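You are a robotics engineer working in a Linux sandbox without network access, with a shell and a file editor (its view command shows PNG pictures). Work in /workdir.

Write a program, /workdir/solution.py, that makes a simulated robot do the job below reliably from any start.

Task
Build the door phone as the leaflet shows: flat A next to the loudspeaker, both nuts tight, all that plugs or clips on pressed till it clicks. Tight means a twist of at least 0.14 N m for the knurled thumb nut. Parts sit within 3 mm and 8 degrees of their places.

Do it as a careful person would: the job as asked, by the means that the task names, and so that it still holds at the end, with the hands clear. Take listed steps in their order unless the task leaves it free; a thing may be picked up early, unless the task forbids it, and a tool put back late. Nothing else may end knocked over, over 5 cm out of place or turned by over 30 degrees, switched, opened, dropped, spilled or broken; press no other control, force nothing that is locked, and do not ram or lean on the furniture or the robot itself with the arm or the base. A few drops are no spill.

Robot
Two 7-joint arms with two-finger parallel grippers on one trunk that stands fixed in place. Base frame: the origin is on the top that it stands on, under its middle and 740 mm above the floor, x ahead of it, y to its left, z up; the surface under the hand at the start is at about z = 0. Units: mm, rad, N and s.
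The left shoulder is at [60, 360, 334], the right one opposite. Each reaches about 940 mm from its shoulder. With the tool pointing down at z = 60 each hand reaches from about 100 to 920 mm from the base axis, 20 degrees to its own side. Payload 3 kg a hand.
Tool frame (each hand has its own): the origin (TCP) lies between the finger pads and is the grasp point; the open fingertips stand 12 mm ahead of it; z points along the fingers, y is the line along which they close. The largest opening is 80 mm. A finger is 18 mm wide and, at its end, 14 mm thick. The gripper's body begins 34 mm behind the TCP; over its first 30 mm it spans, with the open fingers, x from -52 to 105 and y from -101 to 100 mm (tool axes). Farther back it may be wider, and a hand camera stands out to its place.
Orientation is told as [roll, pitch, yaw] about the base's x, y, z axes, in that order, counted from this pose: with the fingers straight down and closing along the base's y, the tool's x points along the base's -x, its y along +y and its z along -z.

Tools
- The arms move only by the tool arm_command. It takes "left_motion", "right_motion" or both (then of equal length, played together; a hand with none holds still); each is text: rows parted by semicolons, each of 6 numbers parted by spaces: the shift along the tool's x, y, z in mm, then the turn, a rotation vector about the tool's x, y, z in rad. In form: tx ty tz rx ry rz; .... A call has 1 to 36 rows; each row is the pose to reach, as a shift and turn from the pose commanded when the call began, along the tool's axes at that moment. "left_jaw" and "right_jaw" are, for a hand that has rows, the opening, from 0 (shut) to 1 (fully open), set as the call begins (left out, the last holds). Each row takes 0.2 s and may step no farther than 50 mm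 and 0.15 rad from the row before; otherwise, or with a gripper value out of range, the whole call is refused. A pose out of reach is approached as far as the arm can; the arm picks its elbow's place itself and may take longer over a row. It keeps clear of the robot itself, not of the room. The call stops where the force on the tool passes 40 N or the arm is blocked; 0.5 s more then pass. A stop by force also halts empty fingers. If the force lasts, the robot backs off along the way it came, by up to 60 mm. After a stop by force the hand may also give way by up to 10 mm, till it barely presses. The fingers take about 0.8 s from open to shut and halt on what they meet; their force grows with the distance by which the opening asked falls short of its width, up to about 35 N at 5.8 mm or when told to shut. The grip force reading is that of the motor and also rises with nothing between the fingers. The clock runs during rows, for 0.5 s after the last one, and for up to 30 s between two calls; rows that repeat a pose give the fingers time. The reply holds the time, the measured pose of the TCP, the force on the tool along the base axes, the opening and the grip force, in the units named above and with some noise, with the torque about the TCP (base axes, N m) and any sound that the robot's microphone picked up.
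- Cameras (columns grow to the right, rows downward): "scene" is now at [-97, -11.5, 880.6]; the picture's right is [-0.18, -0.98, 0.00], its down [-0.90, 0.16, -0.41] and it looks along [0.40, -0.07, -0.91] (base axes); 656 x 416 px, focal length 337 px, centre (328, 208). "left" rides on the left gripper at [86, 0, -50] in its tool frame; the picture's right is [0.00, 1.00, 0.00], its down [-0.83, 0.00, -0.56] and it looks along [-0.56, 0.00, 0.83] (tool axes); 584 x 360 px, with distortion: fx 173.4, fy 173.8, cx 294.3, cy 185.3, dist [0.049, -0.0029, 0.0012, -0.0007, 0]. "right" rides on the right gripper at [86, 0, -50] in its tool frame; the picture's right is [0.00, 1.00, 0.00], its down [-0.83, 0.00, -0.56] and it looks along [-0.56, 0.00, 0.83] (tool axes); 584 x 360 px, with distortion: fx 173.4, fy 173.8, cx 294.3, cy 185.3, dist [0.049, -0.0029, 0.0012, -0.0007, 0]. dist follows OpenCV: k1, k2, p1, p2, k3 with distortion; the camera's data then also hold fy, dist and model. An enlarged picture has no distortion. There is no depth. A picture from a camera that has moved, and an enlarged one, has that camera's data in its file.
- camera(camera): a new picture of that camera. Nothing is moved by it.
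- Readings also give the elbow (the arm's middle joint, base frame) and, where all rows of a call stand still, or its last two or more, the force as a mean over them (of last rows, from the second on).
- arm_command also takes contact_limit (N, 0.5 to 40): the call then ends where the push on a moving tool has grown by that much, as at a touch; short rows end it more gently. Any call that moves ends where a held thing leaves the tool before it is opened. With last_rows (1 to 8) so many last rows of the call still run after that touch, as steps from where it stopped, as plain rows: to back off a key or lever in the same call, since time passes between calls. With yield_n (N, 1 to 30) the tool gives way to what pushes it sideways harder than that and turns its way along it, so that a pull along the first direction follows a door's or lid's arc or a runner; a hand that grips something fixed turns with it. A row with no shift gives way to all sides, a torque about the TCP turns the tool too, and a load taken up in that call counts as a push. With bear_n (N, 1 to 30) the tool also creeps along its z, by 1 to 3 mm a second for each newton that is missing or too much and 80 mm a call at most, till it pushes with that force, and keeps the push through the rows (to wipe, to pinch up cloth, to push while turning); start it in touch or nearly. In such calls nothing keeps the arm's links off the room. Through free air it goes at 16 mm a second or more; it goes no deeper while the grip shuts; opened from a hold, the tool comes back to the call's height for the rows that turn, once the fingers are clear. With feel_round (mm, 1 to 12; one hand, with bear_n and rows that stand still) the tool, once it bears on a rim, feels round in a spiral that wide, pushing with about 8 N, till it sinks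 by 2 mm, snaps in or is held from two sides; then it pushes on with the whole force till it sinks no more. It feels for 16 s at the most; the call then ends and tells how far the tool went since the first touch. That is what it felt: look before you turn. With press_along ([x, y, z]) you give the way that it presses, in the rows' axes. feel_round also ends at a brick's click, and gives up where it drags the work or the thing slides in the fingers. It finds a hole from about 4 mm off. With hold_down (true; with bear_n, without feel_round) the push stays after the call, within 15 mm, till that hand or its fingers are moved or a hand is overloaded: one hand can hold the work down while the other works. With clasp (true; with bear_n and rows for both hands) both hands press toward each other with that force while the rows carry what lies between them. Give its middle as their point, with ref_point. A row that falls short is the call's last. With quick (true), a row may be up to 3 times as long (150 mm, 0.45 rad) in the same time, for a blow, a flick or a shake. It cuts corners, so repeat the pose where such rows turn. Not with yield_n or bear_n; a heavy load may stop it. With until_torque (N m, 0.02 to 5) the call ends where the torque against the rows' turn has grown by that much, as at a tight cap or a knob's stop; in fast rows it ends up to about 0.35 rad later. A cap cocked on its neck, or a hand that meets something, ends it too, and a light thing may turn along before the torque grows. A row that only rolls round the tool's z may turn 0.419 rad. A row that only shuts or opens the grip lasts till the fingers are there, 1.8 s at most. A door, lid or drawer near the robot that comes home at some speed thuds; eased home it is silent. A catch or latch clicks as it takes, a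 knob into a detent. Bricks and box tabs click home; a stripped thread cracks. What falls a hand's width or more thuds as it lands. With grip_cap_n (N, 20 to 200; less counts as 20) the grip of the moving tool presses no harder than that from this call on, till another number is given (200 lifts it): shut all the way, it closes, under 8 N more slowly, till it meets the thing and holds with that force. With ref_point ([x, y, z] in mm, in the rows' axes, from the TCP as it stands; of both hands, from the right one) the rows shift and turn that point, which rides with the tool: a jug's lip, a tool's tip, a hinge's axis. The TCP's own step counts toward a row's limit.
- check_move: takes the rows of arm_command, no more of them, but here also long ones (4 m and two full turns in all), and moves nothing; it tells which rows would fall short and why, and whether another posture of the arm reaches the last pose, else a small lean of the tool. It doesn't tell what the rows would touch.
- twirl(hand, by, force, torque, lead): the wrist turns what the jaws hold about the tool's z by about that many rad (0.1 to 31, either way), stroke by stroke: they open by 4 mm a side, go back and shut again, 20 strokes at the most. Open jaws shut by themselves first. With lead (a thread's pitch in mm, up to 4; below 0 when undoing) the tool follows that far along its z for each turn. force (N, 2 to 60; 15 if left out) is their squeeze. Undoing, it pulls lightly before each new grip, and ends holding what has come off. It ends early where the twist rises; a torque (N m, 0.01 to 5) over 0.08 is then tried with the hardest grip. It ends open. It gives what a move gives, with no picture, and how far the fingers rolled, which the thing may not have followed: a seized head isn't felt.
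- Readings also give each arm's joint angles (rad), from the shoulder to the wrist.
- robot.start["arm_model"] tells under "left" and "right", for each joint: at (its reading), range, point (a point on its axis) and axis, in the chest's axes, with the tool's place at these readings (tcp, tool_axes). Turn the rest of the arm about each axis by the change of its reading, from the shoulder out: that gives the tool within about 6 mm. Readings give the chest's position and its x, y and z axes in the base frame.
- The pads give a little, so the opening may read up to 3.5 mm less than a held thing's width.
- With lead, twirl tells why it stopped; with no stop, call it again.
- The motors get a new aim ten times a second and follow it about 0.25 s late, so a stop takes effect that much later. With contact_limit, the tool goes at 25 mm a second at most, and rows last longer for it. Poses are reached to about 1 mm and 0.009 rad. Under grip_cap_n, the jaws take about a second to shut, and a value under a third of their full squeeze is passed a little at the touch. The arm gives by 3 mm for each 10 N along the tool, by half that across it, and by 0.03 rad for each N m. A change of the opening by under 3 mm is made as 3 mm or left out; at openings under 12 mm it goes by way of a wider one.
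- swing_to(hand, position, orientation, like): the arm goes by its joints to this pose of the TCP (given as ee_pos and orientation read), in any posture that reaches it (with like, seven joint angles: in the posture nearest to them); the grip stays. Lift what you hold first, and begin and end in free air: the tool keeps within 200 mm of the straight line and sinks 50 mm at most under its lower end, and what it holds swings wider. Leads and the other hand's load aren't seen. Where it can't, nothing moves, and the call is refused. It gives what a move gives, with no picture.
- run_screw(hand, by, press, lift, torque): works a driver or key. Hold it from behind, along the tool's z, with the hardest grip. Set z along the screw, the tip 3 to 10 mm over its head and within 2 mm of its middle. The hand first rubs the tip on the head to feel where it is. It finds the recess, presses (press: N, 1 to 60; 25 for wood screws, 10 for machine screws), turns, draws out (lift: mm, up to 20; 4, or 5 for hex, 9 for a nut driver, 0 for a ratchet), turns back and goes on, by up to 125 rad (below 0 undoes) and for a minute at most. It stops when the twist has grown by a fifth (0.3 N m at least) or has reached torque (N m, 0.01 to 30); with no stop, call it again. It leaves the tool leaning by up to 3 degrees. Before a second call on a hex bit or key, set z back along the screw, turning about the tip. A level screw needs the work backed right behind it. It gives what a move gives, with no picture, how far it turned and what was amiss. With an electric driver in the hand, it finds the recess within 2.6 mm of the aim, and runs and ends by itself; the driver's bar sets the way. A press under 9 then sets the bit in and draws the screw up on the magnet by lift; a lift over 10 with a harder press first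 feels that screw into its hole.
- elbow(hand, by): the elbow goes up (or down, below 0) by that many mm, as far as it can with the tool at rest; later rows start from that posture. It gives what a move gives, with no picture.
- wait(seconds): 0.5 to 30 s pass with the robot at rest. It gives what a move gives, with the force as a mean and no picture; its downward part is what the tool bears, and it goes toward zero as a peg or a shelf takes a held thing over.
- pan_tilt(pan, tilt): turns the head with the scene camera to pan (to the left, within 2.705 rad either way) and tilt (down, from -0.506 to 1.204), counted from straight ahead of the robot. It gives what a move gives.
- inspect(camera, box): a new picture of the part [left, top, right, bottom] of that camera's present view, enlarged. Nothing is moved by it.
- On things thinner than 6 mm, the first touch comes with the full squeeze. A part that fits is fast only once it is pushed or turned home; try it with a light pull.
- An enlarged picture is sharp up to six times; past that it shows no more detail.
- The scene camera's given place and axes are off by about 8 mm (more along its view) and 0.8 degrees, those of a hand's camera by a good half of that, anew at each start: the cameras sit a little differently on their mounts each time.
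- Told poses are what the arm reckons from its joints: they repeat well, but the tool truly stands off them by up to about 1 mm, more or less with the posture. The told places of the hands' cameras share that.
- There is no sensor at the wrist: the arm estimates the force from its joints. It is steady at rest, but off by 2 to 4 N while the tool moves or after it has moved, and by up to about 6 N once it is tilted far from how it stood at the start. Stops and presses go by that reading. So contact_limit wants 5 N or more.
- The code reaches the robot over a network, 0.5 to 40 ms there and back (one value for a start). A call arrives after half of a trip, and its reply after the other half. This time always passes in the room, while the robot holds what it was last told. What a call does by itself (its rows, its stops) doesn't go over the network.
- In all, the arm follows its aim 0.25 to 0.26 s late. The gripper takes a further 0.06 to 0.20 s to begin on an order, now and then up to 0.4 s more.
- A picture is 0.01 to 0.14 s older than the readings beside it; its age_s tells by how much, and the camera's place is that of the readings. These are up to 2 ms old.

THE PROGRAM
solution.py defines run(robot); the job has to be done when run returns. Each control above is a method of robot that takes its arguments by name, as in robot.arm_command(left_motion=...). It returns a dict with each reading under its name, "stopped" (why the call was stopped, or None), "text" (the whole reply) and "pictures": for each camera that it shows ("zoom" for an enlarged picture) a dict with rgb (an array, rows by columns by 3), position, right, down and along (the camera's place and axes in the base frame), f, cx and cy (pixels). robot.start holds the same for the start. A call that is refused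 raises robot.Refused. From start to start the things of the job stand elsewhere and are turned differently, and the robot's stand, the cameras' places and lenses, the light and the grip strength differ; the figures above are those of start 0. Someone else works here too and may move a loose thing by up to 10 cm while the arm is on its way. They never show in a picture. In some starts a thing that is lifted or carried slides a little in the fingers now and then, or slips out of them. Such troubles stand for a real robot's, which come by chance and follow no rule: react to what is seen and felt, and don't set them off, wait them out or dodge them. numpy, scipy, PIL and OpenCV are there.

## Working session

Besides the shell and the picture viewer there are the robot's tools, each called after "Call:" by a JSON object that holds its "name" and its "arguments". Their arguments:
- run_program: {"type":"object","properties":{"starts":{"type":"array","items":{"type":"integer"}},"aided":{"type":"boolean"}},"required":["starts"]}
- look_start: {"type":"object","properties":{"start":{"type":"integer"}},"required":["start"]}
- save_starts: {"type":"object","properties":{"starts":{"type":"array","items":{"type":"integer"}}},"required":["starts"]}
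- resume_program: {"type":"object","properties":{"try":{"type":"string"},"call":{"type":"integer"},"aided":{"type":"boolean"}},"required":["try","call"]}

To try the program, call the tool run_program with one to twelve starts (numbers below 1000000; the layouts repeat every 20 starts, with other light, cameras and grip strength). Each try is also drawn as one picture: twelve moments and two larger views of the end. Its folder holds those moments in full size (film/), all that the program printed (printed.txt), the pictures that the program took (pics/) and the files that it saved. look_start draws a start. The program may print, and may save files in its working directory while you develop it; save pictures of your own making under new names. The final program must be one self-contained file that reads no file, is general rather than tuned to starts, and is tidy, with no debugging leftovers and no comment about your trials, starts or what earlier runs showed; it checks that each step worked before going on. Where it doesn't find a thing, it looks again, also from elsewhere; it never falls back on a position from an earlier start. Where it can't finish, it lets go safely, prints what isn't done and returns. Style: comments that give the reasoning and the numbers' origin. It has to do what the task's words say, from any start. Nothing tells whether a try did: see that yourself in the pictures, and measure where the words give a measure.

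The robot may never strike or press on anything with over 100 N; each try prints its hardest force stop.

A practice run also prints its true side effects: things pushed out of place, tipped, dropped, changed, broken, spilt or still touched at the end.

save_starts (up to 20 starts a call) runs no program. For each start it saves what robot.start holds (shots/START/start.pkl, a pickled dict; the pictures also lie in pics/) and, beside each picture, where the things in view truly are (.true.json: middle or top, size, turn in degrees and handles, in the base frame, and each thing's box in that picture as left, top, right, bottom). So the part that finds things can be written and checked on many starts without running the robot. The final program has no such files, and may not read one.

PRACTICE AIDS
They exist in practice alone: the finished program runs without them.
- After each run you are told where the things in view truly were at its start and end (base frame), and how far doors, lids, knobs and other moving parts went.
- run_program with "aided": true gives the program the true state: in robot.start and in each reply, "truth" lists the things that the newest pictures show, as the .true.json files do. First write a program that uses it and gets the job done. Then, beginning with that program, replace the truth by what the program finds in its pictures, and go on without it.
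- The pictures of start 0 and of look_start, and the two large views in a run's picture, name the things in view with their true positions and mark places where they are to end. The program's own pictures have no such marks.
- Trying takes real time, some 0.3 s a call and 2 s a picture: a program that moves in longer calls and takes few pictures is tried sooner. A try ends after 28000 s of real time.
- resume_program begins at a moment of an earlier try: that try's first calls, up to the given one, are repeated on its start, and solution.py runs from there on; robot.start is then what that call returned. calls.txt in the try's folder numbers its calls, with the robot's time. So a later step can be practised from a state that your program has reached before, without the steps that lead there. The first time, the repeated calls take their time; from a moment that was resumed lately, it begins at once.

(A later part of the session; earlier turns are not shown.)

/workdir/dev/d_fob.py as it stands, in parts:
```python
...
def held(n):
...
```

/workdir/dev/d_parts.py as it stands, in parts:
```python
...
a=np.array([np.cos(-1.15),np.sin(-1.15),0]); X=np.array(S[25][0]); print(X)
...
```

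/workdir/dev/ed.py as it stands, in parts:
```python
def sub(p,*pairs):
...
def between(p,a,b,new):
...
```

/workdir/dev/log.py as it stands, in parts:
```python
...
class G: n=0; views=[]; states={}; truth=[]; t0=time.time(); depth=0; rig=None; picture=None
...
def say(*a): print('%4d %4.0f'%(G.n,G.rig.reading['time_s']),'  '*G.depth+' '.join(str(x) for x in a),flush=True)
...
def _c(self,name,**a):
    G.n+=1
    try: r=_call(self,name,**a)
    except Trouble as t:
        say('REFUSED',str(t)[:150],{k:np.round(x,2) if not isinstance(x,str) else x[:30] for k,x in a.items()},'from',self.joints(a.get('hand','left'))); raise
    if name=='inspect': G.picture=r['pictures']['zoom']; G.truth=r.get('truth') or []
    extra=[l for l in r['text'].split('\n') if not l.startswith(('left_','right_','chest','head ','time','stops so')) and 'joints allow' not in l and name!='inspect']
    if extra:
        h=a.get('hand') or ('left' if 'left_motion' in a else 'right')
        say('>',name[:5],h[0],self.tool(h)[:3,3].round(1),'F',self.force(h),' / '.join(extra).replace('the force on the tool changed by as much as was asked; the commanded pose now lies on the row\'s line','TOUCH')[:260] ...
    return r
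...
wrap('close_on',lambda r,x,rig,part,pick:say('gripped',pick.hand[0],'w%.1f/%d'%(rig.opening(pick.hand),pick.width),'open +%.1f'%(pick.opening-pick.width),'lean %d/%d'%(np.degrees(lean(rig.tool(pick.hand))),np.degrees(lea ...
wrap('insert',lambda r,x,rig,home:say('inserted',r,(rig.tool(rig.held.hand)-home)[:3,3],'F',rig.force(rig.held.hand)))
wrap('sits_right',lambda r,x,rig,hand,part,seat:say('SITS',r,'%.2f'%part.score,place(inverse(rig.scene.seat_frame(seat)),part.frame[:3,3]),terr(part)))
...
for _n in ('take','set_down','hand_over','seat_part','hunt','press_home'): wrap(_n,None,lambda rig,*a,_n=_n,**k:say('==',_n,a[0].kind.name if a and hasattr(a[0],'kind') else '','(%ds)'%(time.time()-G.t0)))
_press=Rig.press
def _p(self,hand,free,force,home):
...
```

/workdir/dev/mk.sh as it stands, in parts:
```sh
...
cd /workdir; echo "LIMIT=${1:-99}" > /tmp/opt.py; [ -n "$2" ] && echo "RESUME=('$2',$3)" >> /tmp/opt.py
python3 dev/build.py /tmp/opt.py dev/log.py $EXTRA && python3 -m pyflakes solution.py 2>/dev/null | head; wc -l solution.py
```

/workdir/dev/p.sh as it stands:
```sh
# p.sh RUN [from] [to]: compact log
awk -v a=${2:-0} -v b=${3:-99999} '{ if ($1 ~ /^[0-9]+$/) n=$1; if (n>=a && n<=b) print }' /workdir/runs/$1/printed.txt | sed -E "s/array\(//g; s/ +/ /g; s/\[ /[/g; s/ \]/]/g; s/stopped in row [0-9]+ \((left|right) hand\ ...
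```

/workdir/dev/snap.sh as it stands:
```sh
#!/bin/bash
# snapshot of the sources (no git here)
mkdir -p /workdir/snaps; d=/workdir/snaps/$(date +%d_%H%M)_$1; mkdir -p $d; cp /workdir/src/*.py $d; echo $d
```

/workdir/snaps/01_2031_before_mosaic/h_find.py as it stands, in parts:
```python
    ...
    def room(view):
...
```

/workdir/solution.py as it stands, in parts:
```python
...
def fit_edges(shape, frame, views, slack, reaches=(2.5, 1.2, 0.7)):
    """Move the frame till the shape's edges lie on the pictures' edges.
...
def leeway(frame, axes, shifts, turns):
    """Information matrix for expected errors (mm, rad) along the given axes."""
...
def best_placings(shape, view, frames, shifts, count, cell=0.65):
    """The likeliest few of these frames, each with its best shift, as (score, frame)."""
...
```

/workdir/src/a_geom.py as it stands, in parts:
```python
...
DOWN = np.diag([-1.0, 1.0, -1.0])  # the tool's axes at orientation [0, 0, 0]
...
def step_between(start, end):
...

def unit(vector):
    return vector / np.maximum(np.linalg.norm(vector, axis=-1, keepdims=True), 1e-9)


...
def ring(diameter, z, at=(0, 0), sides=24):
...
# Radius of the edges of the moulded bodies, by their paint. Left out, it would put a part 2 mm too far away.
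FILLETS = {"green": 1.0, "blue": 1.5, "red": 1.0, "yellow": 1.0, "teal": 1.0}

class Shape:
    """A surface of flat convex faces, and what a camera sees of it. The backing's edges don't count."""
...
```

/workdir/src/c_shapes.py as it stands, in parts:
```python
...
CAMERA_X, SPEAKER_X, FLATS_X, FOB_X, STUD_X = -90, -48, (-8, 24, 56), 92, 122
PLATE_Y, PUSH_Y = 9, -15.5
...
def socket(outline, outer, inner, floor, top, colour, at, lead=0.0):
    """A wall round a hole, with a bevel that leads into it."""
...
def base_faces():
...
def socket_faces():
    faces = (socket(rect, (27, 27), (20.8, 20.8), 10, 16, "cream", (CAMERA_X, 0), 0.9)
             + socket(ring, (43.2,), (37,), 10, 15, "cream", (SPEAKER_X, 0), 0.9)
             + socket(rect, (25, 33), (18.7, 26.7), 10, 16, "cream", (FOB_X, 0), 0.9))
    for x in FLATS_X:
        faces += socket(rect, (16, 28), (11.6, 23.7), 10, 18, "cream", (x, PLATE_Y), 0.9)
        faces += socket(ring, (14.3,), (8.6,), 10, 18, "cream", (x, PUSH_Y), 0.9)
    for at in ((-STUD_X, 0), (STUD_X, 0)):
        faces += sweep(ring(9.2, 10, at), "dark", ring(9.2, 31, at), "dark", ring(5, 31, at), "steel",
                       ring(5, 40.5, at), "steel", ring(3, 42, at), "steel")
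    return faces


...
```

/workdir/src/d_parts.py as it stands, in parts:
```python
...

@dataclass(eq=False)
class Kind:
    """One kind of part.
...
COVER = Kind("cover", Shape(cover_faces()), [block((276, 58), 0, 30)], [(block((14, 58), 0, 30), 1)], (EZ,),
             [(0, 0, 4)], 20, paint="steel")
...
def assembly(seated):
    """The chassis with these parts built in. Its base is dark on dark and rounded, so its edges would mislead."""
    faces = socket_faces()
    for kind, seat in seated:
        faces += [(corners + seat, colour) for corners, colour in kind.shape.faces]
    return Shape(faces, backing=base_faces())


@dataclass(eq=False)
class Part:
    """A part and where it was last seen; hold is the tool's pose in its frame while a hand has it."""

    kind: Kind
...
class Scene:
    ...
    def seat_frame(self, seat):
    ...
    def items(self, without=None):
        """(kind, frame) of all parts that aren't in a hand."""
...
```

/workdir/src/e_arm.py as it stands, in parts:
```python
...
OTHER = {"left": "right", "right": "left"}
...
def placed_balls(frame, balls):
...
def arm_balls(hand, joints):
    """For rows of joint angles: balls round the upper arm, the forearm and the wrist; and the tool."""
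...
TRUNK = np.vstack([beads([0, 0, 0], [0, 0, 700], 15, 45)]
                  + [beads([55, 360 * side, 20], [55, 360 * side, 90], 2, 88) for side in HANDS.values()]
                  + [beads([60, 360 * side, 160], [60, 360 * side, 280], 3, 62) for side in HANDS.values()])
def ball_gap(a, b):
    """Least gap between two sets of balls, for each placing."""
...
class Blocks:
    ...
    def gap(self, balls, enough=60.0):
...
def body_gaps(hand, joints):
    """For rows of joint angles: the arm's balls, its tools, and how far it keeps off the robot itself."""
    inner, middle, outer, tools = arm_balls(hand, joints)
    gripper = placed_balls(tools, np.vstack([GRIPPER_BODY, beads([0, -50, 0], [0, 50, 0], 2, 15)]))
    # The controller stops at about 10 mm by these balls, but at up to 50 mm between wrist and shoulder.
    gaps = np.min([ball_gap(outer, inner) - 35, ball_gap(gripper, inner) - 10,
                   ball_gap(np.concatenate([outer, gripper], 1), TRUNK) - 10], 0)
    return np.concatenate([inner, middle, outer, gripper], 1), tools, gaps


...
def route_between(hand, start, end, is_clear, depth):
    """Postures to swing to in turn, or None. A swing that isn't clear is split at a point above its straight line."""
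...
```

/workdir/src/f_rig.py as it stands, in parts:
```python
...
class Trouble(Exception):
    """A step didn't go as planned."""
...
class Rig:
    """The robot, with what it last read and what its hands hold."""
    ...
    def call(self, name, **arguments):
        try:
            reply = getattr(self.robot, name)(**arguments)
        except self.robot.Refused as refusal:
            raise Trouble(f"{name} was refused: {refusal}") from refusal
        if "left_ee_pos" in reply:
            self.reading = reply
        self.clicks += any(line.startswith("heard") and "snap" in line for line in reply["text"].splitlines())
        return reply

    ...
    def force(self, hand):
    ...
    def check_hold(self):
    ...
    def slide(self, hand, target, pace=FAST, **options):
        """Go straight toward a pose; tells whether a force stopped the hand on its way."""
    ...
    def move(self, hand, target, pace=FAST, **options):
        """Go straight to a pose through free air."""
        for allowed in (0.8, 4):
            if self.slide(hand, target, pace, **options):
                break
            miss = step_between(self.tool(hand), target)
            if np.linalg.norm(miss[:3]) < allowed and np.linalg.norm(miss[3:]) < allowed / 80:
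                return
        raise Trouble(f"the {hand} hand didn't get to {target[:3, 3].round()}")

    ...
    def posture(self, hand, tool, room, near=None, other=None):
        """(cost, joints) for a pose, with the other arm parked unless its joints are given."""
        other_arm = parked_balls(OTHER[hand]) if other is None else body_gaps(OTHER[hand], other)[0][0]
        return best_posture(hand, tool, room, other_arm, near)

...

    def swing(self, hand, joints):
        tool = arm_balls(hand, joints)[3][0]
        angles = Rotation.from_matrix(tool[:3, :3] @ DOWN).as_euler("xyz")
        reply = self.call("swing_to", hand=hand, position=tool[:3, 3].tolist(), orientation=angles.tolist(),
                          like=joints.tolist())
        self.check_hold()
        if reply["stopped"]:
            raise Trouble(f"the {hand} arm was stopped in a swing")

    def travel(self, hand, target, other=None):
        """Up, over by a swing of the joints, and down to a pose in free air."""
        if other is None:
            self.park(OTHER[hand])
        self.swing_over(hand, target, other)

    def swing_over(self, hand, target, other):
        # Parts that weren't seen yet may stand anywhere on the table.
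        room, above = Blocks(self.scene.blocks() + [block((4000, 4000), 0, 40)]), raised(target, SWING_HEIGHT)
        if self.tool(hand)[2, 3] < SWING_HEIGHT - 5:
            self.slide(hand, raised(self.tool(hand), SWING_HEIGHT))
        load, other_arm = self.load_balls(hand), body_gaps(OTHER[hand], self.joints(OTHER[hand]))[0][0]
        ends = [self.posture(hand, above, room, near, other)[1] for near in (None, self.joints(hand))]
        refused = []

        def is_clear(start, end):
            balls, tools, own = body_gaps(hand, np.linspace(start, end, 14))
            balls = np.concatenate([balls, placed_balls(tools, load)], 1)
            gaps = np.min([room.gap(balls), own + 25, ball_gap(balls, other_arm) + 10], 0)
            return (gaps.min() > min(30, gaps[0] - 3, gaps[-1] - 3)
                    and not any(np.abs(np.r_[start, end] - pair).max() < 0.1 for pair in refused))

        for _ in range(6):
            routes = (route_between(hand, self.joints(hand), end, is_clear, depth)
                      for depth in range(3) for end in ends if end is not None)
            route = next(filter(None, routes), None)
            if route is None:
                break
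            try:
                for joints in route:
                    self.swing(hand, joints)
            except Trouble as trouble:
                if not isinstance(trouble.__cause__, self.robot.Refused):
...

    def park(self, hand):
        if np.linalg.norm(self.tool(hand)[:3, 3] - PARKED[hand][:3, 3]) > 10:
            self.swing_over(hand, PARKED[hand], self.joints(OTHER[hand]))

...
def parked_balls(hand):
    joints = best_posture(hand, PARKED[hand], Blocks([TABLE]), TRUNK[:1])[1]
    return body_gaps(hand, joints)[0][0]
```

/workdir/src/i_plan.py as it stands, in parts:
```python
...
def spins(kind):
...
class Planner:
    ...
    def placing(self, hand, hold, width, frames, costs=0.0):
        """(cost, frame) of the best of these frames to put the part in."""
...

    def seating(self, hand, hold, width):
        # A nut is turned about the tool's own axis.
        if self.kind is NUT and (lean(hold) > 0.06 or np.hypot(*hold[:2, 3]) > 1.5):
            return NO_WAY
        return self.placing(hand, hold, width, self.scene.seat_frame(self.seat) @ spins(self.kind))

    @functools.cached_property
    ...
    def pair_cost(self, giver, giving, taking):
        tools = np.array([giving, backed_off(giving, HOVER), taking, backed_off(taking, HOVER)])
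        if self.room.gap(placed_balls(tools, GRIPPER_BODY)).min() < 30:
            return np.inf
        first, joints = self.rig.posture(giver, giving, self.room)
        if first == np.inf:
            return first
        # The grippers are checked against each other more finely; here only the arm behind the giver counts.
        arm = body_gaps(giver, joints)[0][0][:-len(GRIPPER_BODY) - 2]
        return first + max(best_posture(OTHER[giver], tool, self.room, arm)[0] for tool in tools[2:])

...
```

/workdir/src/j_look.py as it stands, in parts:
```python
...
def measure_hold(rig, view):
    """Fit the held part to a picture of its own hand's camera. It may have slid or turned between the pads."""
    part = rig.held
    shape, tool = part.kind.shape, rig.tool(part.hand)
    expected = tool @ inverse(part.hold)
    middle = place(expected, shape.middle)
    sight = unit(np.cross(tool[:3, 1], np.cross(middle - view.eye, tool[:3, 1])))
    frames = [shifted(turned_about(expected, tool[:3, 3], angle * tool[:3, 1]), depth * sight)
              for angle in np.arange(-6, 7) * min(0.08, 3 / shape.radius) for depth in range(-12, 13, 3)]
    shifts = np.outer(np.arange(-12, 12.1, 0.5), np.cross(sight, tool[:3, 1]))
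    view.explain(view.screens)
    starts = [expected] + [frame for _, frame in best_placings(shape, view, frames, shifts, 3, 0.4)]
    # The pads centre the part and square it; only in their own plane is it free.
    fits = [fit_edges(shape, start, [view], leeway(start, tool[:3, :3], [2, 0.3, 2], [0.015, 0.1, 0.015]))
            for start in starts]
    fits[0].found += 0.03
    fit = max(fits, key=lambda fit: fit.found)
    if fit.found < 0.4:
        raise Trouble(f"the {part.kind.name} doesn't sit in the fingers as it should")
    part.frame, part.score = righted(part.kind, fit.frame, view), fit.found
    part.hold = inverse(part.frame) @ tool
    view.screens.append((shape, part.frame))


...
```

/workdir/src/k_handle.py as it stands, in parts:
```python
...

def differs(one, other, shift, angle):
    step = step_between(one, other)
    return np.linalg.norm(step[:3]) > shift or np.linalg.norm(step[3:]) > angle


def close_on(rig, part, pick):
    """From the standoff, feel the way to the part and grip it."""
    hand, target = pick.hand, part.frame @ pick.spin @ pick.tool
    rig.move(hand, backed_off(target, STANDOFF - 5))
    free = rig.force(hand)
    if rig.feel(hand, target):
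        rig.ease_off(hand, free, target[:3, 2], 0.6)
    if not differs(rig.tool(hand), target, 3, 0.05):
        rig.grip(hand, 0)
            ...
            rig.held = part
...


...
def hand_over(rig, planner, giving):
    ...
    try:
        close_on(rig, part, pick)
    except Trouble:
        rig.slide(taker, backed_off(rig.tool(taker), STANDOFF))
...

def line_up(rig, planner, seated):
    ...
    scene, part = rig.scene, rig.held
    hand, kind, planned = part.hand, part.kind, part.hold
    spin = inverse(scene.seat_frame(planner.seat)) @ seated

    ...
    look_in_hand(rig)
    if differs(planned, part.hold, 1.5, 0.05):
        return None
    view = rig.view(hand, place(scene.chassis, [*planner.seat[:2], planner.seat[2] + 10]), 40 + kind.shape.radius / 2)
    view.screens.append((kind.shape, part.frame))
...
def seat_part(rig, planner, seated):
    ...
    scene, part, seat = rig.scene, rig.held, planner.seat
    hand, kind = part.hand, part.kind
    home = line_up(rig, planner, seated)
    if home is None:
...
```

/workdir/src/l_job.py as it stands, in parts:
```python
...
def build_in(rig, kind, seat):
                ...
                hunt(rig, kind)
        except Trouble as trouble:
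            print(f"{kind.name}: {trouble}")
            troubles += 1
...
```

View /workdir/v/a.png

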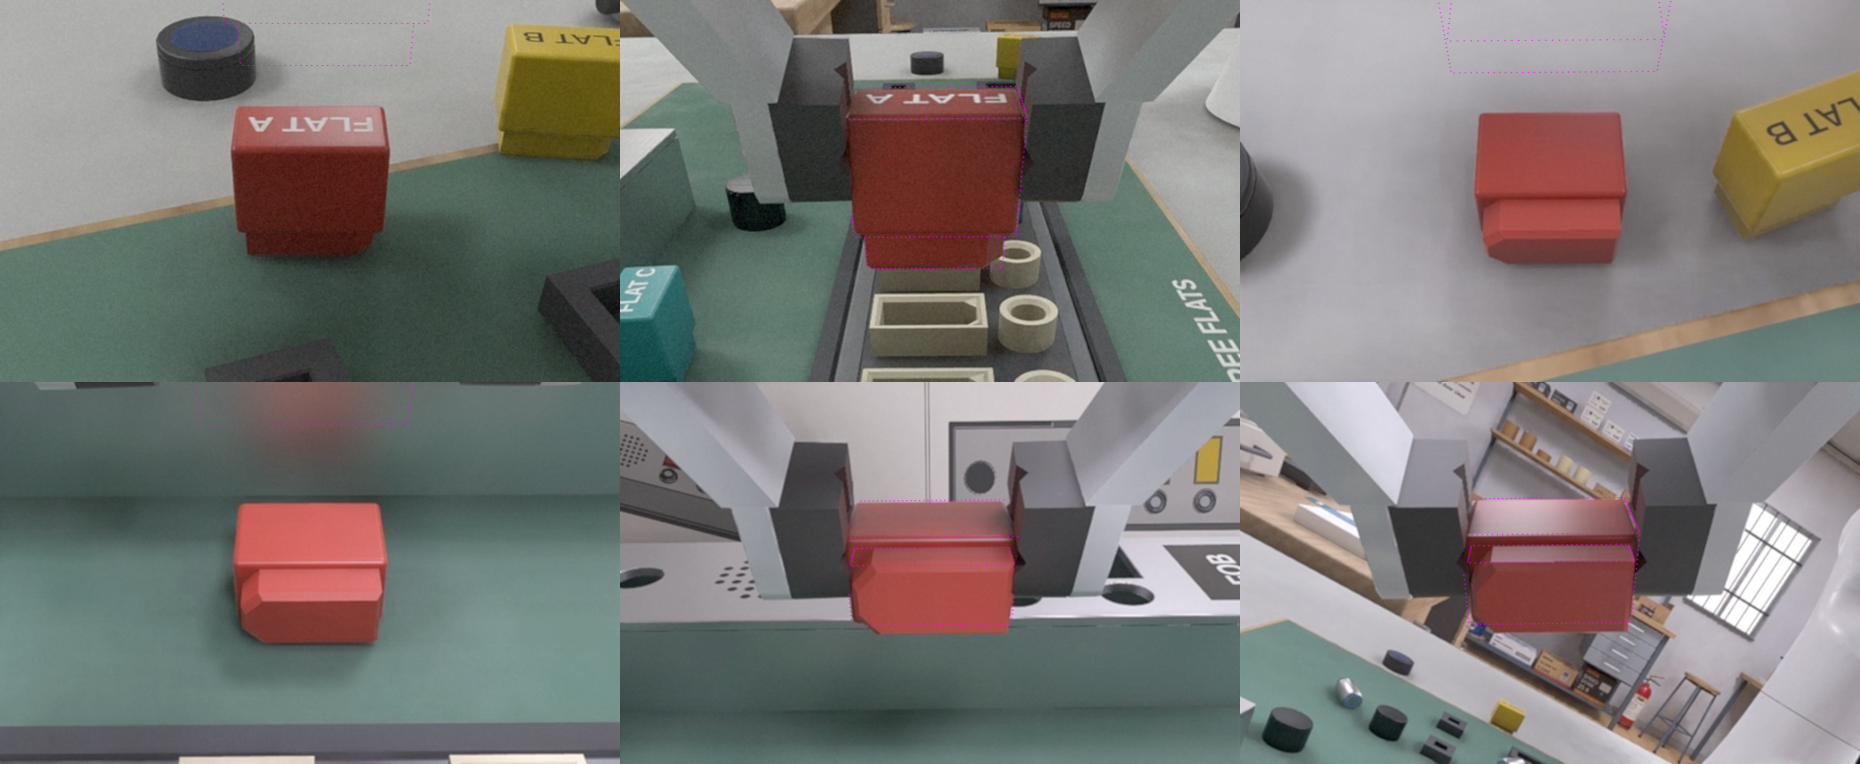

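```bash
cd /workdir/dev && python3 - <<'E'
from ed import *
sub('src/a_geom.py',('"red": 1.0, "yellow": 1.0, "teal": 1.0','"red": 1.2, "yellow": 1.2, "teal": 1.2'))
sub('src/c_shapes.py',
('(20.8, 20.8), 10, 16, "cream", (CAMERA_X, 0), 0.9)','(20.7, 20.7), 10, 16, "cream", (CAMERA_X, 0), 1)'),
('(SPEAKER_X, 0), 0.9)','(SPEAKER_X, 0), 1)'),('(FOB_X, 0), 0.9)','(FOB_X, 0), 1)'),('(x, PLATE_Y), 0.9)','(x, PLATE_Y), 1)'),
('socket(ring, (14.3,), (8.6,), 10, 18, "cream", (x, PUSH_Y), 0.9)','socket(ring, (14.2,), (8.6,), 10, 18, "cream", (x, PUSH_Y), 1)'),
('ring(9.2, 10, at), "dark", ring(9.2, 31, at)','ring(9.6, 10, at), "dark", ring(9.6, 31, at)'))
between('src/d_parts.py','    """The chassis with these parts built in.','@dataclass(eq=False)\nclass Part','''    """The chassis with these parts built in.

    Only the edges of sockets, studs and cover count: the base is dark on dark, and the other parts have play.
    """
    faces, backing = socket_faces(), base_faces()
    for kind, seat in seated:
        (faces if kind is COVER else backing).extend((corners + seat, colour) for corners, colour in kind.shape.faces)
    return Shape(faces, backing=backing)


''')
sub('src/e_arm.py',
('''                   ball_gap(np.concatenate([outer, gripper], 1), TRUNK) - 10], 0)
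    return np.concatenate([inner, middle, outer, gripper], 1), tools, gaps
''','''                   ball_gap(np.concatenate([middle, outer, gripper], 1), TRUNK) - 10], 0)
    return np.concatenate([inner, middle, outer, gripper], 1), tools, gaps


def obstacle(hand, joints):
    """An arm as the other one has to see it: the controller gives its shoulder a wide berth."""
    balls = body_gaps(hand, joints)[0][0]
    balls[:3, 3] += 35
    return balls
'''))
sub('src/f_rig.py',
('body_gaps(OTHER[hand], other)[0][0]','obstacle(OTHER[hand], other)'),
('body_gaps(OTHER[hand], self.joints(OTHER[hand]))[0][0]','obstacle(OTHER[hand], self.joints(OTHER[hand]))'),
('    return body_gaps(hand, joints)[0][0]','    return obstacle(hand, joints)'))
sub('src/i_plan.py',('arm = body_gaps(giver, joints)[0][0][','arm = obstacle(giver, joints)['))
between('src/f_rig.py','    def swing(','    def travel(','''    def swing(self, hand, joints):
        """Go to a posture by the joints; tells whether the controller agreed to it."""
        tool = arm_balls(hand, joints)[3][0]
        angles = Rotation.from_matrix(tool[:3, :3] @ DOWN).as_euler("xyz")
        try:
            reply = self.call("swing_to", hand=hand, position=tool[:3, 3].tolist(), orientation=angles.tolist(),
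                              like=joints.tolist())
        except self.robot.Refused:
            return False
        self.check_hold()
        if reply["stopped"]:
            raise Trouble(f"the {hand} arm was stopped in a swing")
        return True

    def go_by_joints(self, hand, joints):
        """Swings keep a wider margin from the robot than rows do, so rows take over where a swing is refused."""
        start = self.joints(hand)
        for hop in np.linspace(start, joints, int(np.abs(joints - start).max() / 0.6) + 2)[1:]:
            if self.swing(hand, joints):
                return
            if not self.swing(hand, hop):
                self.move(hand, arm_balls(hand, hop)[3][0])

''')
between('src/f_rig.py','        refused = []','    def park(','''
        def is_clear(start, end):
            balls, tools, own = body_gaps(hand, np.linspace(start, end, 14))
            balls = np.concatenate([balls, placed_balls(tools, load)], 1)
            gaps = np.min([room.gap(balls), own + 25, ball_gap(balls, other_arm) + 10], 0)
            return gaps.min() > min(30, gaps[0] - 3, gaps[-1] - 3)

        routes = (route_between(hand, self.joints(hand), end, is_clear, depth)
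                  for depth in range(3) for end in ends if end is not None)
        route = next(filter(None, routes), None)
        if route is None:
            raise Trouble(f"the {hand} arm finds no way to {target[:3, 3].round()}")
        for joints in route:
            self.go_by_joints(hand, joints)
        self.move(hand, target)

''')
sub('src/f_rig.py',
('''        try:
            reply = getattr(self.robot, name)(**arguments)
        except self.robot.Refused as refusal:
            raise Trouble(f"{name} was refused: {refusal}") from refusal
''','''        reply = getattr(self.robot, name)(**arguments)
'''))
sub('src/l_job.py',('        except Trouble as trouble:\n            print(f"{kind.name}','        except (Trouble, rig.robot.Refused) as trouble:\n            print(f"{kind.name}'))
sub('dev/log.py',('''    except Trouble as t:
        say('REFUSED',str(t)[:150],{k:np.round(x,2) if not isinstance(x,str) else x[:30] for k,x in a.items()},'from',self.joints(a.get('hand','left'))); raise''',
'''    except self.robot.Refused as t:
        if name=='swing_to': say('REFUSED swing',a['hand'][0],np.round(a['position']),np.round(a['like'],2),str(t)[22:50] if 'no way there' not in str(t) else '')
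        else: say('REFUSED',str(t)[:150])
        raise'''),
('_press=Rig.press','''_feel=Rig.feel
def _f(self,hand,target,*a,**k):
    r=_feel(self,hand,target,*a,**k); G.miss.append((self.tool(hand)-target)[:2,3].round(1)); return r
Rig.feel=_f; G.miss=[]
_press=Rig.press'''),
("'F',rig.force(rig.held.hand)))","'miss',*G.miss[-4:]))"))

between('src/j_look.py','    starts = [expected] +','    if fit.found < 0.4','''    starts = [expected] + [frame for _, frame in best_placings(shape, view, frames, shifts, 3, 0.4)]
    # The pads centre the part and square it; only in their own plane is it free.
    fits = [fit_edges(shape, start, [view], leeway(start, tool[:3, :3], [2, 0.5, 2], [0.015, 0.1, 0.015]))
            for start in starts]
    # Mostly it hasn't turned, and a small turn in that plane shows only faintly.
    unturned = fit_edges(shape, expected, [view], leeway(expected, tool[:3, :3], [1, 0.5, 1], [0.01, 0.002, 0.01]))
    fit = max(fits, key=lambda fit: fit.found)
    fit = unturned if unturned.found > fit.found - 0.04 else fit
''')
sub('src/k_handle.py',
('''    hand, kind, planned = part.hand, part.kind, part.hold
''','''    hand, kind = part.hand, part.kind
'''),
('''    if differs(planned, part.hold, 1.5, 0.05):
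        return None
''','''    if planner.seating(hand, part.hold, part.width, seated)[0] == np.inf:
        return None
'''))
sub('src/i_plan.py',
('''    def seating(self, hand, hold, width):
''','''    def seating(self, hand, hold, width, frame=None):
'''),
('''        return self.placing(hand, hold, width, self.scene.seat_frame(self.seat) @ spins(self.kind))
''','''        frames = self.scene.seat_frame(self.seat) @ spins(self.kind) if frame is None else frame[None]
        return self.placing(hand, hold, width, frames)
'''))
sub('src/f_rig.py',('''        for allowed in (0.8, 4):
            if self.slide(hand, target, pace, **options):
                break
            miss = step_between(self.tool(hand), target)
            if np.linalg.norm(miss[:3]) < allowed and np.linalg.norm(miss[3:]) < allowed / 80:
                return
''','''        for allowed in (0.8, 4):
            if self.slide(hand, target, pace, **options):
                break
            if not differs(self.tool(hand), target, allowed, allowed / 80):
                return
'''),
('''            self.go_by_joints(hand, joints)
        self.move(hand, target)
''','''            self.go_by_joints(hand, joints)
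        if differs(self.tool(hand), target, 8, 0.04):
            self.move(hand, target)
'''))
between('src/k_handle.py','def differs(','def close_on','')
sub('src/a_geom.py',('def unit(','''def differs(one, other, shift, angle):
    step = step_between(one, other)
    return np.linalg.norm(step[:3]) > shift or np.linalg.norm(step[3:]) > angle


def unit('''))
sub('src/g_setup.py',('        except Trouble:','        except Trouble:'))
E
cd .. && grep -n "Refused" src/*.py; bash dev/mk.sh 99 027_start7 348
```

```text
src/f_rig.py:150:        except self.robot.Refused:
src/l_job.py:85:        except (Trouble, rig.robot.Refused) as trouble:
2481 solution.py
```

Call:
{"name": "resume_program", "arguments": {"try": "runs/027_start7", "call": 348, "aided": true}}

```text
start 7: the program ran to its end; ended at 1401 s after 449 calls; force stops 0; side effects: none; picture: runs/028_start7/film.png
truly, at the start (base frame, mm): round loudspeaker middle [320.0, 270.0, 17.0], turned -90.0 degrees; red name plate middle [374.0, -309.0, 7.0], turned 55.0 degrees; yellow name plate middle [331.0, -301.0, 13.0], turned -82.0 degrees; teal name plate middle [305.0, -110.0, 23.0], turned -90.0 degrees; door phone cover middle [475.0, 80.0, 24.0], turned -90.0 degrees; camera module middle [212.0, 284.0, 15.0], turned -128.0 degrees; fob reader middle [216.0, 111.0, 10.0], turned 49.0 degrees; steel bell push middle [478.0, -85.0, 15.0], turned 103.0 degrees; steel bell push middle [319.0, -194.0, 15.0], turned -35.0 degrees; steel bell push middle [439.0, -180.0, 15.0], turned -145.0 degrees; knurled thumb nut middle [440.0, -93.0, 17.0], turned 28.0 degrees; knurled thumb nut middle [405.0, -160.0, 17.0], turned -166.0 degrees; lens bezel middle [438.0, -323.0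, 6.0], turned 121.0 degrees; rain hood middle [468.0, 312.0, 35.0], turned -23.0 degrees; door phone leaflet middle [633.0, 80.0, 133.0], turned -90.0 degrees; green job board middle [390.0, 80.0, 9.0], turned -90.0 degrees
truly, at the end (base frame, mm): red name plate middle [349.0, 89.0, 33.0], turned -90.0 degrees; yellow name plate middle [349.0, 57.0, 33.0], turned -90.0 degrees; teal name plate middle [350.0, 25.0, 33.0], turned -90.0 degrees; door phone cover middle [341.0, 81.0, 28.0], turned -90.0 degrees; steel bell push middle [325.0, 57.0, 33.0], turned -164.0 degrees; steel bell push middle [325.0, 25.0, 34.0], turned 85.0 degrees; steel bell push middle [325.0, 89.0, 34.0], turned -12.0 degrees; knurled thumb nut middle [341.0, -41.0, 50.0], turned 3.0 degrees; knurled thumb nut middle [340.0, 203.0, 50.0], turned 36.0 degrees; lens bezel middle [341.0, 171.0, 49.0], turned -150.0 degrees; rain hood middle [340.0, 190.0, 39.0], turned -89.0 degrees
 err[ 0.4 -0.9  0.5] tilt 0/1
 738 1316 chassis [340.68  81.09   8.38] change [-0.12  0.13 -0.2 ] 0.96/172
 741 1319 hold 0.65 change [ 0.1  -0.04 -0.28 -0.    0.    0.  ] err[-0.2 -0.5  1.1] tilt 0/0
lens bezel: the chassis isn't where it was
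 741 1319 == seat_part lens bezel (1656s)
 746 1327 hold 0.60 change [-0.3  -0.22  0.11  0.01 -0.    0.  ] err[-0.1  0.5  0.8] tilt 0/0
 747 1327 chassis [340.55  79.73   9.03] change [ 1.35 -0.15  0.64] 0.87/194
 751 1331 hold 0.58 change [-0.34 -0.43 -0.04  0.   -0.    0.  ] err[-0.6  1.4  0.7] tilt 0/0
 751 1331 chassis [340.33  81.32   8.98] change [-1.59 -0.21 -0.05] 0.95/224
 754 1335 > arm_c r [340.2 170.1  60.9] F [-0.1  0.5  0.3] stopped in row 4 (right hand): TOUCH, as far along as the tool got
 758 1340 > arm_c r [340.6 170.4  59.6] F [-3.6 -4.1 17. ] heard: snap
 758 1340 pressed 33.0 F [-3.2 -5.2 16.9] left 0.8
 759 1342 inserted True [0.32 0.53 0.75] miss [-0.4  0.3] [ 0.5 -0.4] [-0.3  0.7] [-0.1  0.2]
 762 1345 chassis [340.13  80.56   8.19] change [ 0.76 -0.21 -0.79] 0.99/202
 762 1345 SITS True 0.84 [-0.83  0.11  1.51] err[-0.2  0.5  0.6] tilt 0/0
 762 1345 == take rain hood (1705s)
 765 1355 look r True True 0.64 [467.9 312.5  35. ] moved 1.3 err[-0.1  0.5  0. ] tilt 0/0 yaw -23/-23
 768 1358 look r False True 0.64 [468.1 312.7  34.8] moved 0.3 err[ 0.1  0.7 -0.2] tilt 0/0 yaw -23/-23
 772 1365 gripped r w65.0/65 open +12.0 lean 0/0 [-18.     0.    46.75]
 775 1366 hold 0.84 change [ 0.39 -0.5   0.34  0.   -0.01  0.  ] err[-0.   0.1 -0.2] tilt 0/0 yaw -23/-23
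 775 1366 == seat_part rain hood (1727s)
 780 1376 hold 0.78 change [ 0.03 -0.18  0.05  0.    0.    0.  ] err[-0.2  0.4  0. ] tilt 0/0 yaw -89/-90
 781 1376 chassis [340.15  80.76   8.77] change [-0.21  0.02  0.58] 0.88/162
 784 1379 hold 0.80 change [ 0.14 -0.04  0.02 -0.    0.   -0.  ] err[-0.3 -0.2 -0.1] tilt 0/1 yaw -89/-90
 784 1379 chassis [340.4   81.01   8.74] change [-0.24  0.25 -0.03] 0.88/509
 787 1385 > arm_c r [339.6 208.1  60.8] F [-0.5 -1.8  0.6] stopped in row 11 (right hand): TOUCH, as far along as the tool got
 791 1390 > arm_c r [339.8 208.1  59.1] F [-4.6 -8.2 19.6] heard: snap
 791 1390 pressed 33.0 F [-4.5 -8.7 19.5] left 0.4
 792 1391 inserted True [-0.31  0.44  0.37] miss [-0. -0.] [-0.1 -0.6] [-0.3  0.3] [-0.5  0.3]
 795 1394 chassis [340.84  81.34   8.57] change [-0.33  0.44 -0.17] 0.98/344
 795 1394 SITS True 0.86 [ 0.25 -0.31  0.71] err[0.1 0.3 0.1] tilt 0/0 yaw -89/-89
The door phone is built.
 797 1401 end (1780s)
```

```bash
cd /workdir && bash dev/snap.sh first_full >/dev/null; W=200 bash dev/p.sh 028_start7 0 742 | grep -v "^left_\|^right_\|^chest\|^head\|^time"
```

```text
 348 485 == take bell push (437s)
 352 494 look l True True 0.56 [319.6 -193.7 15.5] moved 1.3 err[0.6 0.3 -0.5] tilt 89/90
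 355 497 look l False True 0.59 [319.7 -193.3 15.6] moved 0.4 err[0.7 0.7 -0.4] tilt 89/90
 359 503 gripped l w11.2/13 open +9.0 lean 30/119 [10.89 0 10.21]
 362 505 hold 0.86 change [-0.42 0.26 0.29 0 0 0] err[1.5 1.3 0.2] tilt 89/90
 362 505 == set_down (459s)
 364 506 REFUSED swing l [418. -129. 150] [0.85 0.38 0.14 2.13 -1.01 0.57 -1.31] 
 365 506 REFUSED swing l [313. -249. 125.] [0.75 0.86 0.73 1.55 -1.05 1.37 -0.73] 
 370 515 > arm_c l [468.5 -128.7 27.] F [0.3 -1.1 0.1] TOUCH
 372 518 == take bell push (472s)
 376 524 look l True True 0.56 [470.6 -129.2 15.5] moved 0.2 err[1.6 0.8 -0.5] tilt 89/90
 379 528 look l False True 0.51 [471.2 -128.8 15.6] moved 0.7 err[2.2 1.2 -0.4] tilt 90/90
 382 533 gripped l w11.5/13 open +12.0 lean 0/90 [8.25 0 6.5]
 385 535 hold 0.81 change [-0.75 -0.24 -0.07 0.01 0.02 0] err[2. 0.1 -0.1] tilt 88/89
 385 535 == hand_over bell push (492s)
 388 543 hold 0.61 change [-1.22 -0.26 -1.6 0.01 -0.11 0] err[1.2 -0.4 1.3] tilt 67/66
 390 546 hold 0.64 change [0.09 0.14 0.2 0 0 0] err[1.2 -0.6 1.3] tilt 67/66
 397 554 gripped r w11.5/13 open +10.0 lean 64/0 [-4.24 4.24 31.75]
 400 557 hold 0.83 change [-0.08 -0.16 0.02 0 0 0] err[-0.6 0.1 0.3] tilt 64/66
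 400 557 == seat_part bell push (518s)
 405 568 hold 0.86 change [-0.45 0.12 0.19 0 0 0] err[-0.9 -0.1 0.3] tilt 0/2
 406 568 chassis [340 80.51 9.01] change [-0.61 -1.03 0.8] 0.88/562
 409 572 hold 0.91 change [-0.1 0.24 1.04 -0.04 -0.04 0] err[-0.9 0.7 1.] tilt 3/2
 409 572 chassis [339.97 80.6 9.19] change [-0.09 -0.03 0.18] 0.86/399
 412 575 > arm_c r [320.8 27. 53.4] F [0 0.5 2.5] TOUCH
 414 578 pressed 12.0 F [-4.9 0.8 11.] left 1.8
 416 585 > arm_c r [318.3 25.9 53.5] F [3. 1.2 2.3] the right tool went since the first touch: [-2.9, -1.0, -0.1] / it sank and bears again, or is held from two sides; the commanded pose is now the me
 416 585 inserted False [-3.11 -0.66 2.07] miss [0.1 -0.3] [0.2 -0.5] [0 0.5] [-0.6 0.4]
 418 586 hold 0.84 change [1.1 -0.42 -0.56 0 0 0] err[-1.1 -0.1 0] tilt 0/2
bell push: the bell push didn't go in
 418 586 == seat_part bell push (567s)
 420 587 hold 0.84 change [0.28 -0.35 0.1 0 0 0] err[-0.1 0.1 0.5] tilt 0/2
 421 587 chassis [339.06 79.63 9.25] change [0.96 -0.91 0.06] 0.89/579
 424 590 hold 0.82 change [0.09 0.1 -0.52 0 0 0] err[-0.8 0.1 -0.2] tilt 0/2
 424 590 chassis [339.07 79.78 9.06] change [-0.15 0 -0.19] 0.89/417
 429 596 pressed 12.0 F [-2.6 -4.4 12.3] left 0.6
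 430 597 inserted True [0.68 0.79 0.81] miss [-0.4 0.3] [-0.1 0.2] [-0.1 -0.8] [0.4 0.5]
 433 600 chassis [339.06 79.82 9.03] change [-0.04 -0.01 -0.03] 0.89/456
 433 600 SITS True 0.84 [-0.23 0.05 1.59] err[-0.6 0.2 0.6] tilt 1/0
 433 600 == take bell push (592s)
 438 608 look r True True 0.57 [477.8 -84.3 15.5] moved 0.1 err[-0.2 0.7 0.5] tilt 90/90
 443 616 look l True True 0.62 [479.2 -84.2 15.6] moved 1.4 err[1.2 0.8 0.6] tilt 89/90
 446 619 look l False True 0.54 [478.8 -82.2 15.5] moved 2.1 err[0.8 2.8 0.5] tilt 89/90
 449 624 > arm_c l [467.9 -85. 29.2] F [1.2 0.4 -1.1] TOUCH
bell push: the left hand didn't get hold of the bell push
 451 626 == take bell push (619s)
 455 630 look l True True 0.59 [478.9 -83.9 15.4] moved 1.7 err[0.9 1.1 0.4] tilt 89/90
 458 633 look l False True 0.61 [479.2 -84.2 15.5] moved 0.4 err[1.2 0.8 0.5] tilt 89/90
 462 639 gripped l w11.2/13 open +4.5 lean 30/60 [-10.89 0 22.79]
 465 641 hold 0.78 change [-0.12 0.2 -0.44 0 0 0] err[1.5 0.4 0.4] tilt 89/90
 465 641 == set_down (636s)
 469 650 > arm_c l [419. 80 26.5] F [-2.1 1.2 -1.4] TOUCH
 471 653 == take bell push (647s)
 475 660 look l True True 0.56 [409.8 80 15.4] moved 1.0 err[-0.2 0 0.4] tilt 89/90
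 477 662 look l False True 0.60 [409.6 79.9 15.4] moved 0.2 err[-0.4 -0.1 0.4] tilt 89/90
 481 669 gripped l w11.2/13 open +12.0 lean 0/90 [-8.25 0 6.5]
 484 671 hold 0.89 change [0.09 0.04 0.13 0 0 0] err[-0.4 0.4 -0.1] tilt 90/90
 484 671 == hand_over bell push (667s)
 487 676 hold 0.85 change [0 0.36 -0.51 0 0 0] err[0.1 1.1 -1.1] tilt 51/51
 489 680 hold 0.86 change [-0.07 -0.01 -0.1 0 0 0] err[0.2 0.5 -1.2] tilt 51/52
 496 688 gripped r w11.5/13 open +10.0 lean 52/0 [0 0 31.75]
 500 692 hold 0.79 change [0.33 -0.14 0.26 0 0 0] err[-0.1 -0.1 -0.4] tilt 52/52
 500 692 == seat_part bell push (692s)
 505 699 hold 0.91 change [0 0.66 0.12 0 0 0] err[0.3 0.6 0.5] tilt 0/1
 506 699 chassis [339.15 79.97 8.92] change [-0.14 0.09 -0.11] 0.91/441
 510 703 hold 0.88 change [-0.05 0.28 -0.22 0 0 0] err[0.4 0.9 0.1] tilt 0/1
 510 703 chassis [339.42 80.25 8.87] change [-0.28 0.27 -0.05] 0.90/194
 513 706 > arm_c r [323.8 55.8 52.] F [-0.9 0.5 0.7] TOUCH
 515 709 > arm_c r [323.7 55.6 50.8] F [-0.5 -2.3 9.3] heard: snap
 515 709 pressed 12.0 F [-0.8 -2.8 7.5] left 0.1
 516 710 inserted True [0.16 -0.1 0.11] miss [-0.2 -0.4] [0.4 0.7] [0.4 -0.2] [0.2 0.1]
 519 714 chassis [339.14 80.34 8.95] change [-0.09 -0.29 0.08] 0.88/320
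 519 714 SITS True 0.70 [-0.04 0.03 0.57] err[0 0.4 0.5] tilt 1/0
 519 714 == take bell push (725s)
 525 728 look l True True 0.56 [440.1 -179.8 15.5] moved 1.6 err[1.1 0.2 -0.5] tilt 89/90
 528 732 look l False True 0.54 [440.2 -180.3 15.5] moved 0.5 err[1.2 -0.3 -0.5] tilt 89/90
 531 737 gripped l w11.5/13 open +12.0 lean 0/90 [-8.25 0 8.5]
 534 739 hold 0.89 change [0.39 0.04 0.19 0 0 0] err[1.6 0 -0.3] tilt 89/90
 534 739 == hand_over bell push (749s)
 537 744 hold 0.84 change [-0.53 0.99 0.56 0 0 0] err[0 1.1 -0.6] tilt 51/52
 539 748 hold 0.88 change [0.03 0 0.06 0 0 0] err[0.1 0.7 -0.5] tilt 51/52
 545 755 gripped r w11.2/13 open +10.0 lean 52/0 [0 0 31.75]
 548 758 hold 0.81 change [0.03 -0.05 -0.18 0 0 0] err[-0.7 -0.3 -0.2] tilt 52/52
 548 758 == seat_part bell push (772s)
 552 767 hold 0.90 change [0.77 0.24 0.3 0 0 0] err[-0.2 -0.4 0.4] tilt 0/1
 553 767 chassis [339.32 79.66 8.99] change [0.68 0.18 0.05] 0.89/539
 556 771 hold 0.86 change [-0.15 -0.3 0.06 0 0 0] err[-1. 0.6 0.5] tilt 0/1
 556 771 chassis [339.3 80.09 9.14] change [-0.42 -0.02 0.15] 0.89/422
 559 775 > arm_c r [323.8 88. 53.2] F [-0.4 -0.9 0.7] TOUCH
 561 777 pressed 12.0 F [-4.1 -5. 11.4] left 1.1
 562 779 inserted True [-0.04 0.6 1.29] miss [0.1 -0.4] [0.2 0] [0.1 0.2] [0 0.2]
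 565 781 chassis [339.28 80.12 9.04] change [-0.04 -0.01 -0.1] 0.89/471
 565 781 SITS True 0.88 [-0.22 -0.18 1.59] err[-0.6 0.3 0.6] tilt 0/0
 565 781 == take cover (805s)
 569 787 look r True True 0.68 [474.7 82.4 23.7] moved 1.9 err[-0.3 0.4 -0.3] tilt 0/0 yaw -90/-90
 572 789 look r False True 0.66 [474.8 82.2 23.5] moved 0.3 err[-0.2 0.2 -0.5] tilt 0/0 yaw -90/-90
 575 795 gripped r w57.9/58 open +12.0 lean 0/0 [0 0 34.75]
 578 797 hold 0.89 change [0.25 -0.36 0.22 0 0 0] err[0.1 0.6 -0.5] tilt 0/0 yaw -90/-90
 578 797 == seat_part cover (822s)
 580 798 hold 0.92 change [0.26 0.11 0.04 0 0 0] err[0.2 0.3 -0.4] tilt 0/0 yaw -89/-90
 581 798 chassis [337.35 81.49 7.11] change [-1.36 -1.94 -1.93] 0.59/207
 584 802 hold 0.92 change [0.04 -0.01 -0.08 0 0 0] err[-0.4 0.6 -0.5] tilt 0/0 yaw -89/-90
 587 806 > arm_c r [338.2 81.7 57.4] F [1. -0.9 -1.3] TOUCH
 593 813 pressed 12.0 F [-0.4 -6.9 11.7] left 6.3
 595 825 > arm_c r [339.1 80.7 50.5] F [1.5 -0.8 -0.8] the right tool went since the first touch: [0.6, -0.9, -1.1] / it sank and bears again, or is held from two sides; the commanded pose is now the 
 595 825 inserted False [1.59 -1.07 5.35] miss [0.3 0.2] [-0.1 -0.1] [-0.1 0.4] [0.7 -0.1]
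 597 826 hold 0.92 change [0.82 -0.22 -0.17 0 -0.04 0] err[-0.7 -0.1 -1.2] tilt 2/2 yaw -90/-90
cover: the cover didn't go in
 597 826 == seat_part cover (899s)
 602 830 hold 0.93 change [0.08 0.32 0.16 0 0 0] err[0 0.6 -0.9] tilt 0/0 yaw -90/-90
 603 830 chassis [337.27 81.1 7.78] change [0.39 -0.08 0.66] 0.50/169
 607 835 hold 0.89 change [0.12 -0.09 0.28 0 0 0] err[-0.5 0.1 -0.5] tilt 0/1 yaw -89/-90
 610 838 > arm_c r [337.7 81.3 57.2] F [2.7 1.5 -1.9] TOUCH
 613 842 pressed 12.0 F [-1. -3.3 10.9] left 11.5
 615 848 > arm_c r [339.3 80.3 46.1] F [-0.2 0.3 1.1] the right tool went since the first touch: [1.4, -1.1, -11.0] / it sank and bears again, or is held from two sides; the commanded pose is now the 
 618 851 pressed 12.0 F [-3.6 -3.5 12.2] left 0.4
 619 853 inserted True [2.59 -0.31 0.44] miss [0.3 0.2] [0 -0.3] [-0.2 -0.1] [0.3 0.3]
 622 855 chassis [339.91 80.73 8.39] change [0.37 2.65 0.62] 0.95/740
 622 855 SITS True 0.93 [-0.01 0.14 0.02] err[-0.1 0.7 -0.6] tilt 0/0 yaw -89/-90
 622 855 == take thumb nut (966s)
 627 864 look r True True 0.75 [404.9 -159.6 16.6] moved 1.7 err[-0.1 0.4 -0.4] tilt 0/0
 630 869 look r False True 0.74 [405. -159.5 16.6] moved 0.1 err[0 0.5 -0.4] tilt 0/0
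 633 875 gripped r w18.6/20 open +12.0 lean 0/0 [0 0 15.75]
 636 876 hold 0.97 change [-0.14 -0.23 -0.47 0 0 0] err[-0.4 0.1 0.1] tilt 0/0
 636 876 == seat_part thumb nut (989s)
 641 884 hold 0.88 change [-0.25 -0.75 0.38 0 0 0] err[-0.3 0 0] tilt 0/0
 642 884 chassis [339.78 80.41 8.65] change [0.32 -0.13 0.25] 0.89/274
 646 888 hold 0.87 change [0.2 -0.27 0.04 0 0 0] err[-1.1 0.5 0.1] tilt 0/1
 646 888 chassis [339.3 80.43 8.66] change [-0.02 -0.48 0.01] 0.92/208
 649 892 > arm_c r [340 201.5 63.] F [0.8 0.5 2.1] TOUCH
 649 892 inserted True [0.11 -0.06 5.14] miss [-0.3 0.2] [0.3 -0.1] [0.1 0] [0.1 -0.1]
 650 955 > twirl r [341. 202.1 62.3] F [-1.5 2.3 3.4] fingers rolled: 20.001 / strokes: 7
 29.4
fingers rolled: 20.001
strokes: 7
 653 1019 > twirl r [340.8 202.5 62.2] F [2.5 1. -1.1] fingers rolled: 16.93 / strokes: 6
: 29.8
fingers rolled: 16.93
strokes: 6
 655 1062 > twirl r [339.7 202. 64.1] F [0.8 1.5 -1.4] fingers rolled: 3.211 / strokes: 5 / stopped: the twist at the wrist rose to the torque asked for
0.679, 0.38, 1.89, -0.386, 0.644, -0.344]
fingers rolled: 3.211
strokes: 5
stopped: the twist at the wrist rose to the torque asked for
[0.05, -0.06, 0.01] [0.77 0.67 0.34 1.89 -0.35 0.63 -0.17]
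[0.14, -0.14, -0.18] [0.81 0.67 0.3 1.9 -0.31 0.62 0.01]
[-0.04, -0.27, 0.0] [0.84 0.66 0.27 1.89 -0.27 0.62 0.18]
[0.07, -0.05, 0.06] [0.89 0.65 0.23 1.9 -0.23 0.62 0.36]
[0.05, -0.06, -0.05]
 667 1075 chassis [339.58 80.53 8.63] change [-0.1 0.28 -0.03] 0.90/206
 667 1075 SITS True 0.93 [0.16 -0.54 0.59] err[-0.7 0.4 0.7] tilt 0/0
 667 1075 == take thumb nut (1286s)
 673 1084 look l True True 0.74 [441.2 -92.3 16.5] moved 1.0 err[1.2 0.7 -0.5] tilt 0/0
 678 1091 look l True True 0.63 [441.3 -92.1 16.6] moved 0.3 err[1.3 0.9 -0.4] tilt 0/0
 680 1094 look l False True 0.63 [441.4 -92.1 16.4] moved 0.3 err[1.4 0.9 -0.6] tilt 0/0
 683 1100 gripped l w19.2/20 open +12.0 lean 0/0 [0 0 15.75]
 686 1102 hold 0.91 change [-0.04 0.6 -0.18 0 0 0] err[1.6 1. -0.3] tilt 0/0
 686 1102 == seat_part thumb nut (1315s)
 690 1105 hold 0.96 change [0.16 -0.19 -0.16 0 0 0] err[1.3 0.7 -0.2] tilt 0/1
 691 1105 chassis [340.7 80.97 7.78] change [-0.44 1.12 -0.85] 0.90/456
 694 1108 hold 0.94 change [0.22 0.31 -0.19 0 0 0] err[0.6 -0.3 -0.6] tilt 0/1
 694 1108 chassis [340.28 80.65 8.1] change [0.32 -0.42 0.32] 0.91/242
 697 1112 > arm_c l [341.2 -41.3 63.7] F [0 0.7 -2.9] TOUCH
 697 1112 inserted True [0.3 -0.13 4.8] miss [-0.1 0.1] [0.1 0.1] [0 0.1] [0.3 -0.1]
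 698 1174 > twirl l [339.5 -41.7 62.1] F [-0.3 1.2 -2.1] fingers rolled: 17.802 / strokes: 7
27.8
fingers rolled: 17.802
strokes: 7
 700 1235 > twirl l [339.4 -41.2 62.3] F [0.3 0.4 -2.7] fingers rolled: 15.708 / strokes: 6
27.8
fingers rolled: 15.708
strokes: 6
 702 1271 > twirl l [339.4 -41. 63.5] F [-0.4 0.5 -2.3] fingers rolled: 4.102 / strokes: 4 / stopped: the twist at the wrist rose to the torque asked for
0.684, -0.04, 2.0, -0.024, 1.829, -0.096]
fingers rolled: 4.102
strokes: 4
stopped: the twist at the wrist rose to the torque asked for
[-0.05, 0.18, 0.01] [0.34 0.44 0.54 2.39 -0.58 0.42 -0.85]
[-0.07, 0.08, 0.2] [0.31 0.45 0.57 2.39 -0.62 0.43 -1.02]
[-0.16, 0.28, 0.09] [0.27 0.46 0.61 2.39 -0.65 0.44 -1.19]
[0.0, 0.19, 0.34] [0.23 0.48 0.64 2.38 -0.69 0.45 -1.37]
[-0.13, 0.13, 0.16]
 713 1283 chassis [341.01 81.09 7.69] change [-0.43 0.73 -0.41] 0.88/362
 713 1283 SITS True 0.84 [0.05 0.18 0.97] err[1. 0.1 0.3] tilt 0/0
 713 1283 == take lens bezel (1609s)
 718 1295 look r True True 0.74 [437.6 -322.1 6.3] moved 0.7 err[-0.4 0.9 0.3] tilt 0/0
 720 1298 look r False True 0.76 [437.7 -322.4 6.8] moved 0.6 err[-0.3 0.6 0.8] tilt 0/0
 723 1303 gripped r w24.6/26 open +12.0 lean 0/0 [0 0 15.75]
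 726 1305 hold 0.88 change [-0.47 -0.62 0.2 0 0 0] err[0 0.2 1.2] tilt 0/0
 726 1305 == seat_part lens bezel (1631s)
 730 1310 hold 0.66 change [-0.45 0.61 -0.14 0 0 0] err[-0.4 -0.3 0.9] tilt 0/1
 731 1310 chassis [340.56 80.97 8.59] change [0.11 -0.45 0.9] 0.97/160
 735 1314 hold 0.64 change [0.04 -0.14 -0.1 0 0 0] err[0.3 -0.9 1.1] tilt 0/0
lens bezel: the chassis isn't where it was
 735 1314 == seat_part lens bezel (1646s)
 737 1316 hold 0.69 change [0.07 0.13 0.35 0 0 0] err[0.4 -0.9 0.5] tilt 0/1
 738 1316 chassis [340.68 81.09 8.38] change [-0.12 0.13 -0.2] 0.96/172
 741 1319 hold 0.65 change [0.1 -0.04 -0.28 0 0 0] err[-0.2 -0.5 1.1] tilt 0/0
lens bezel: the chassis isn't where it was
 741 1319 == seat_part lens bezel (1656s)
```

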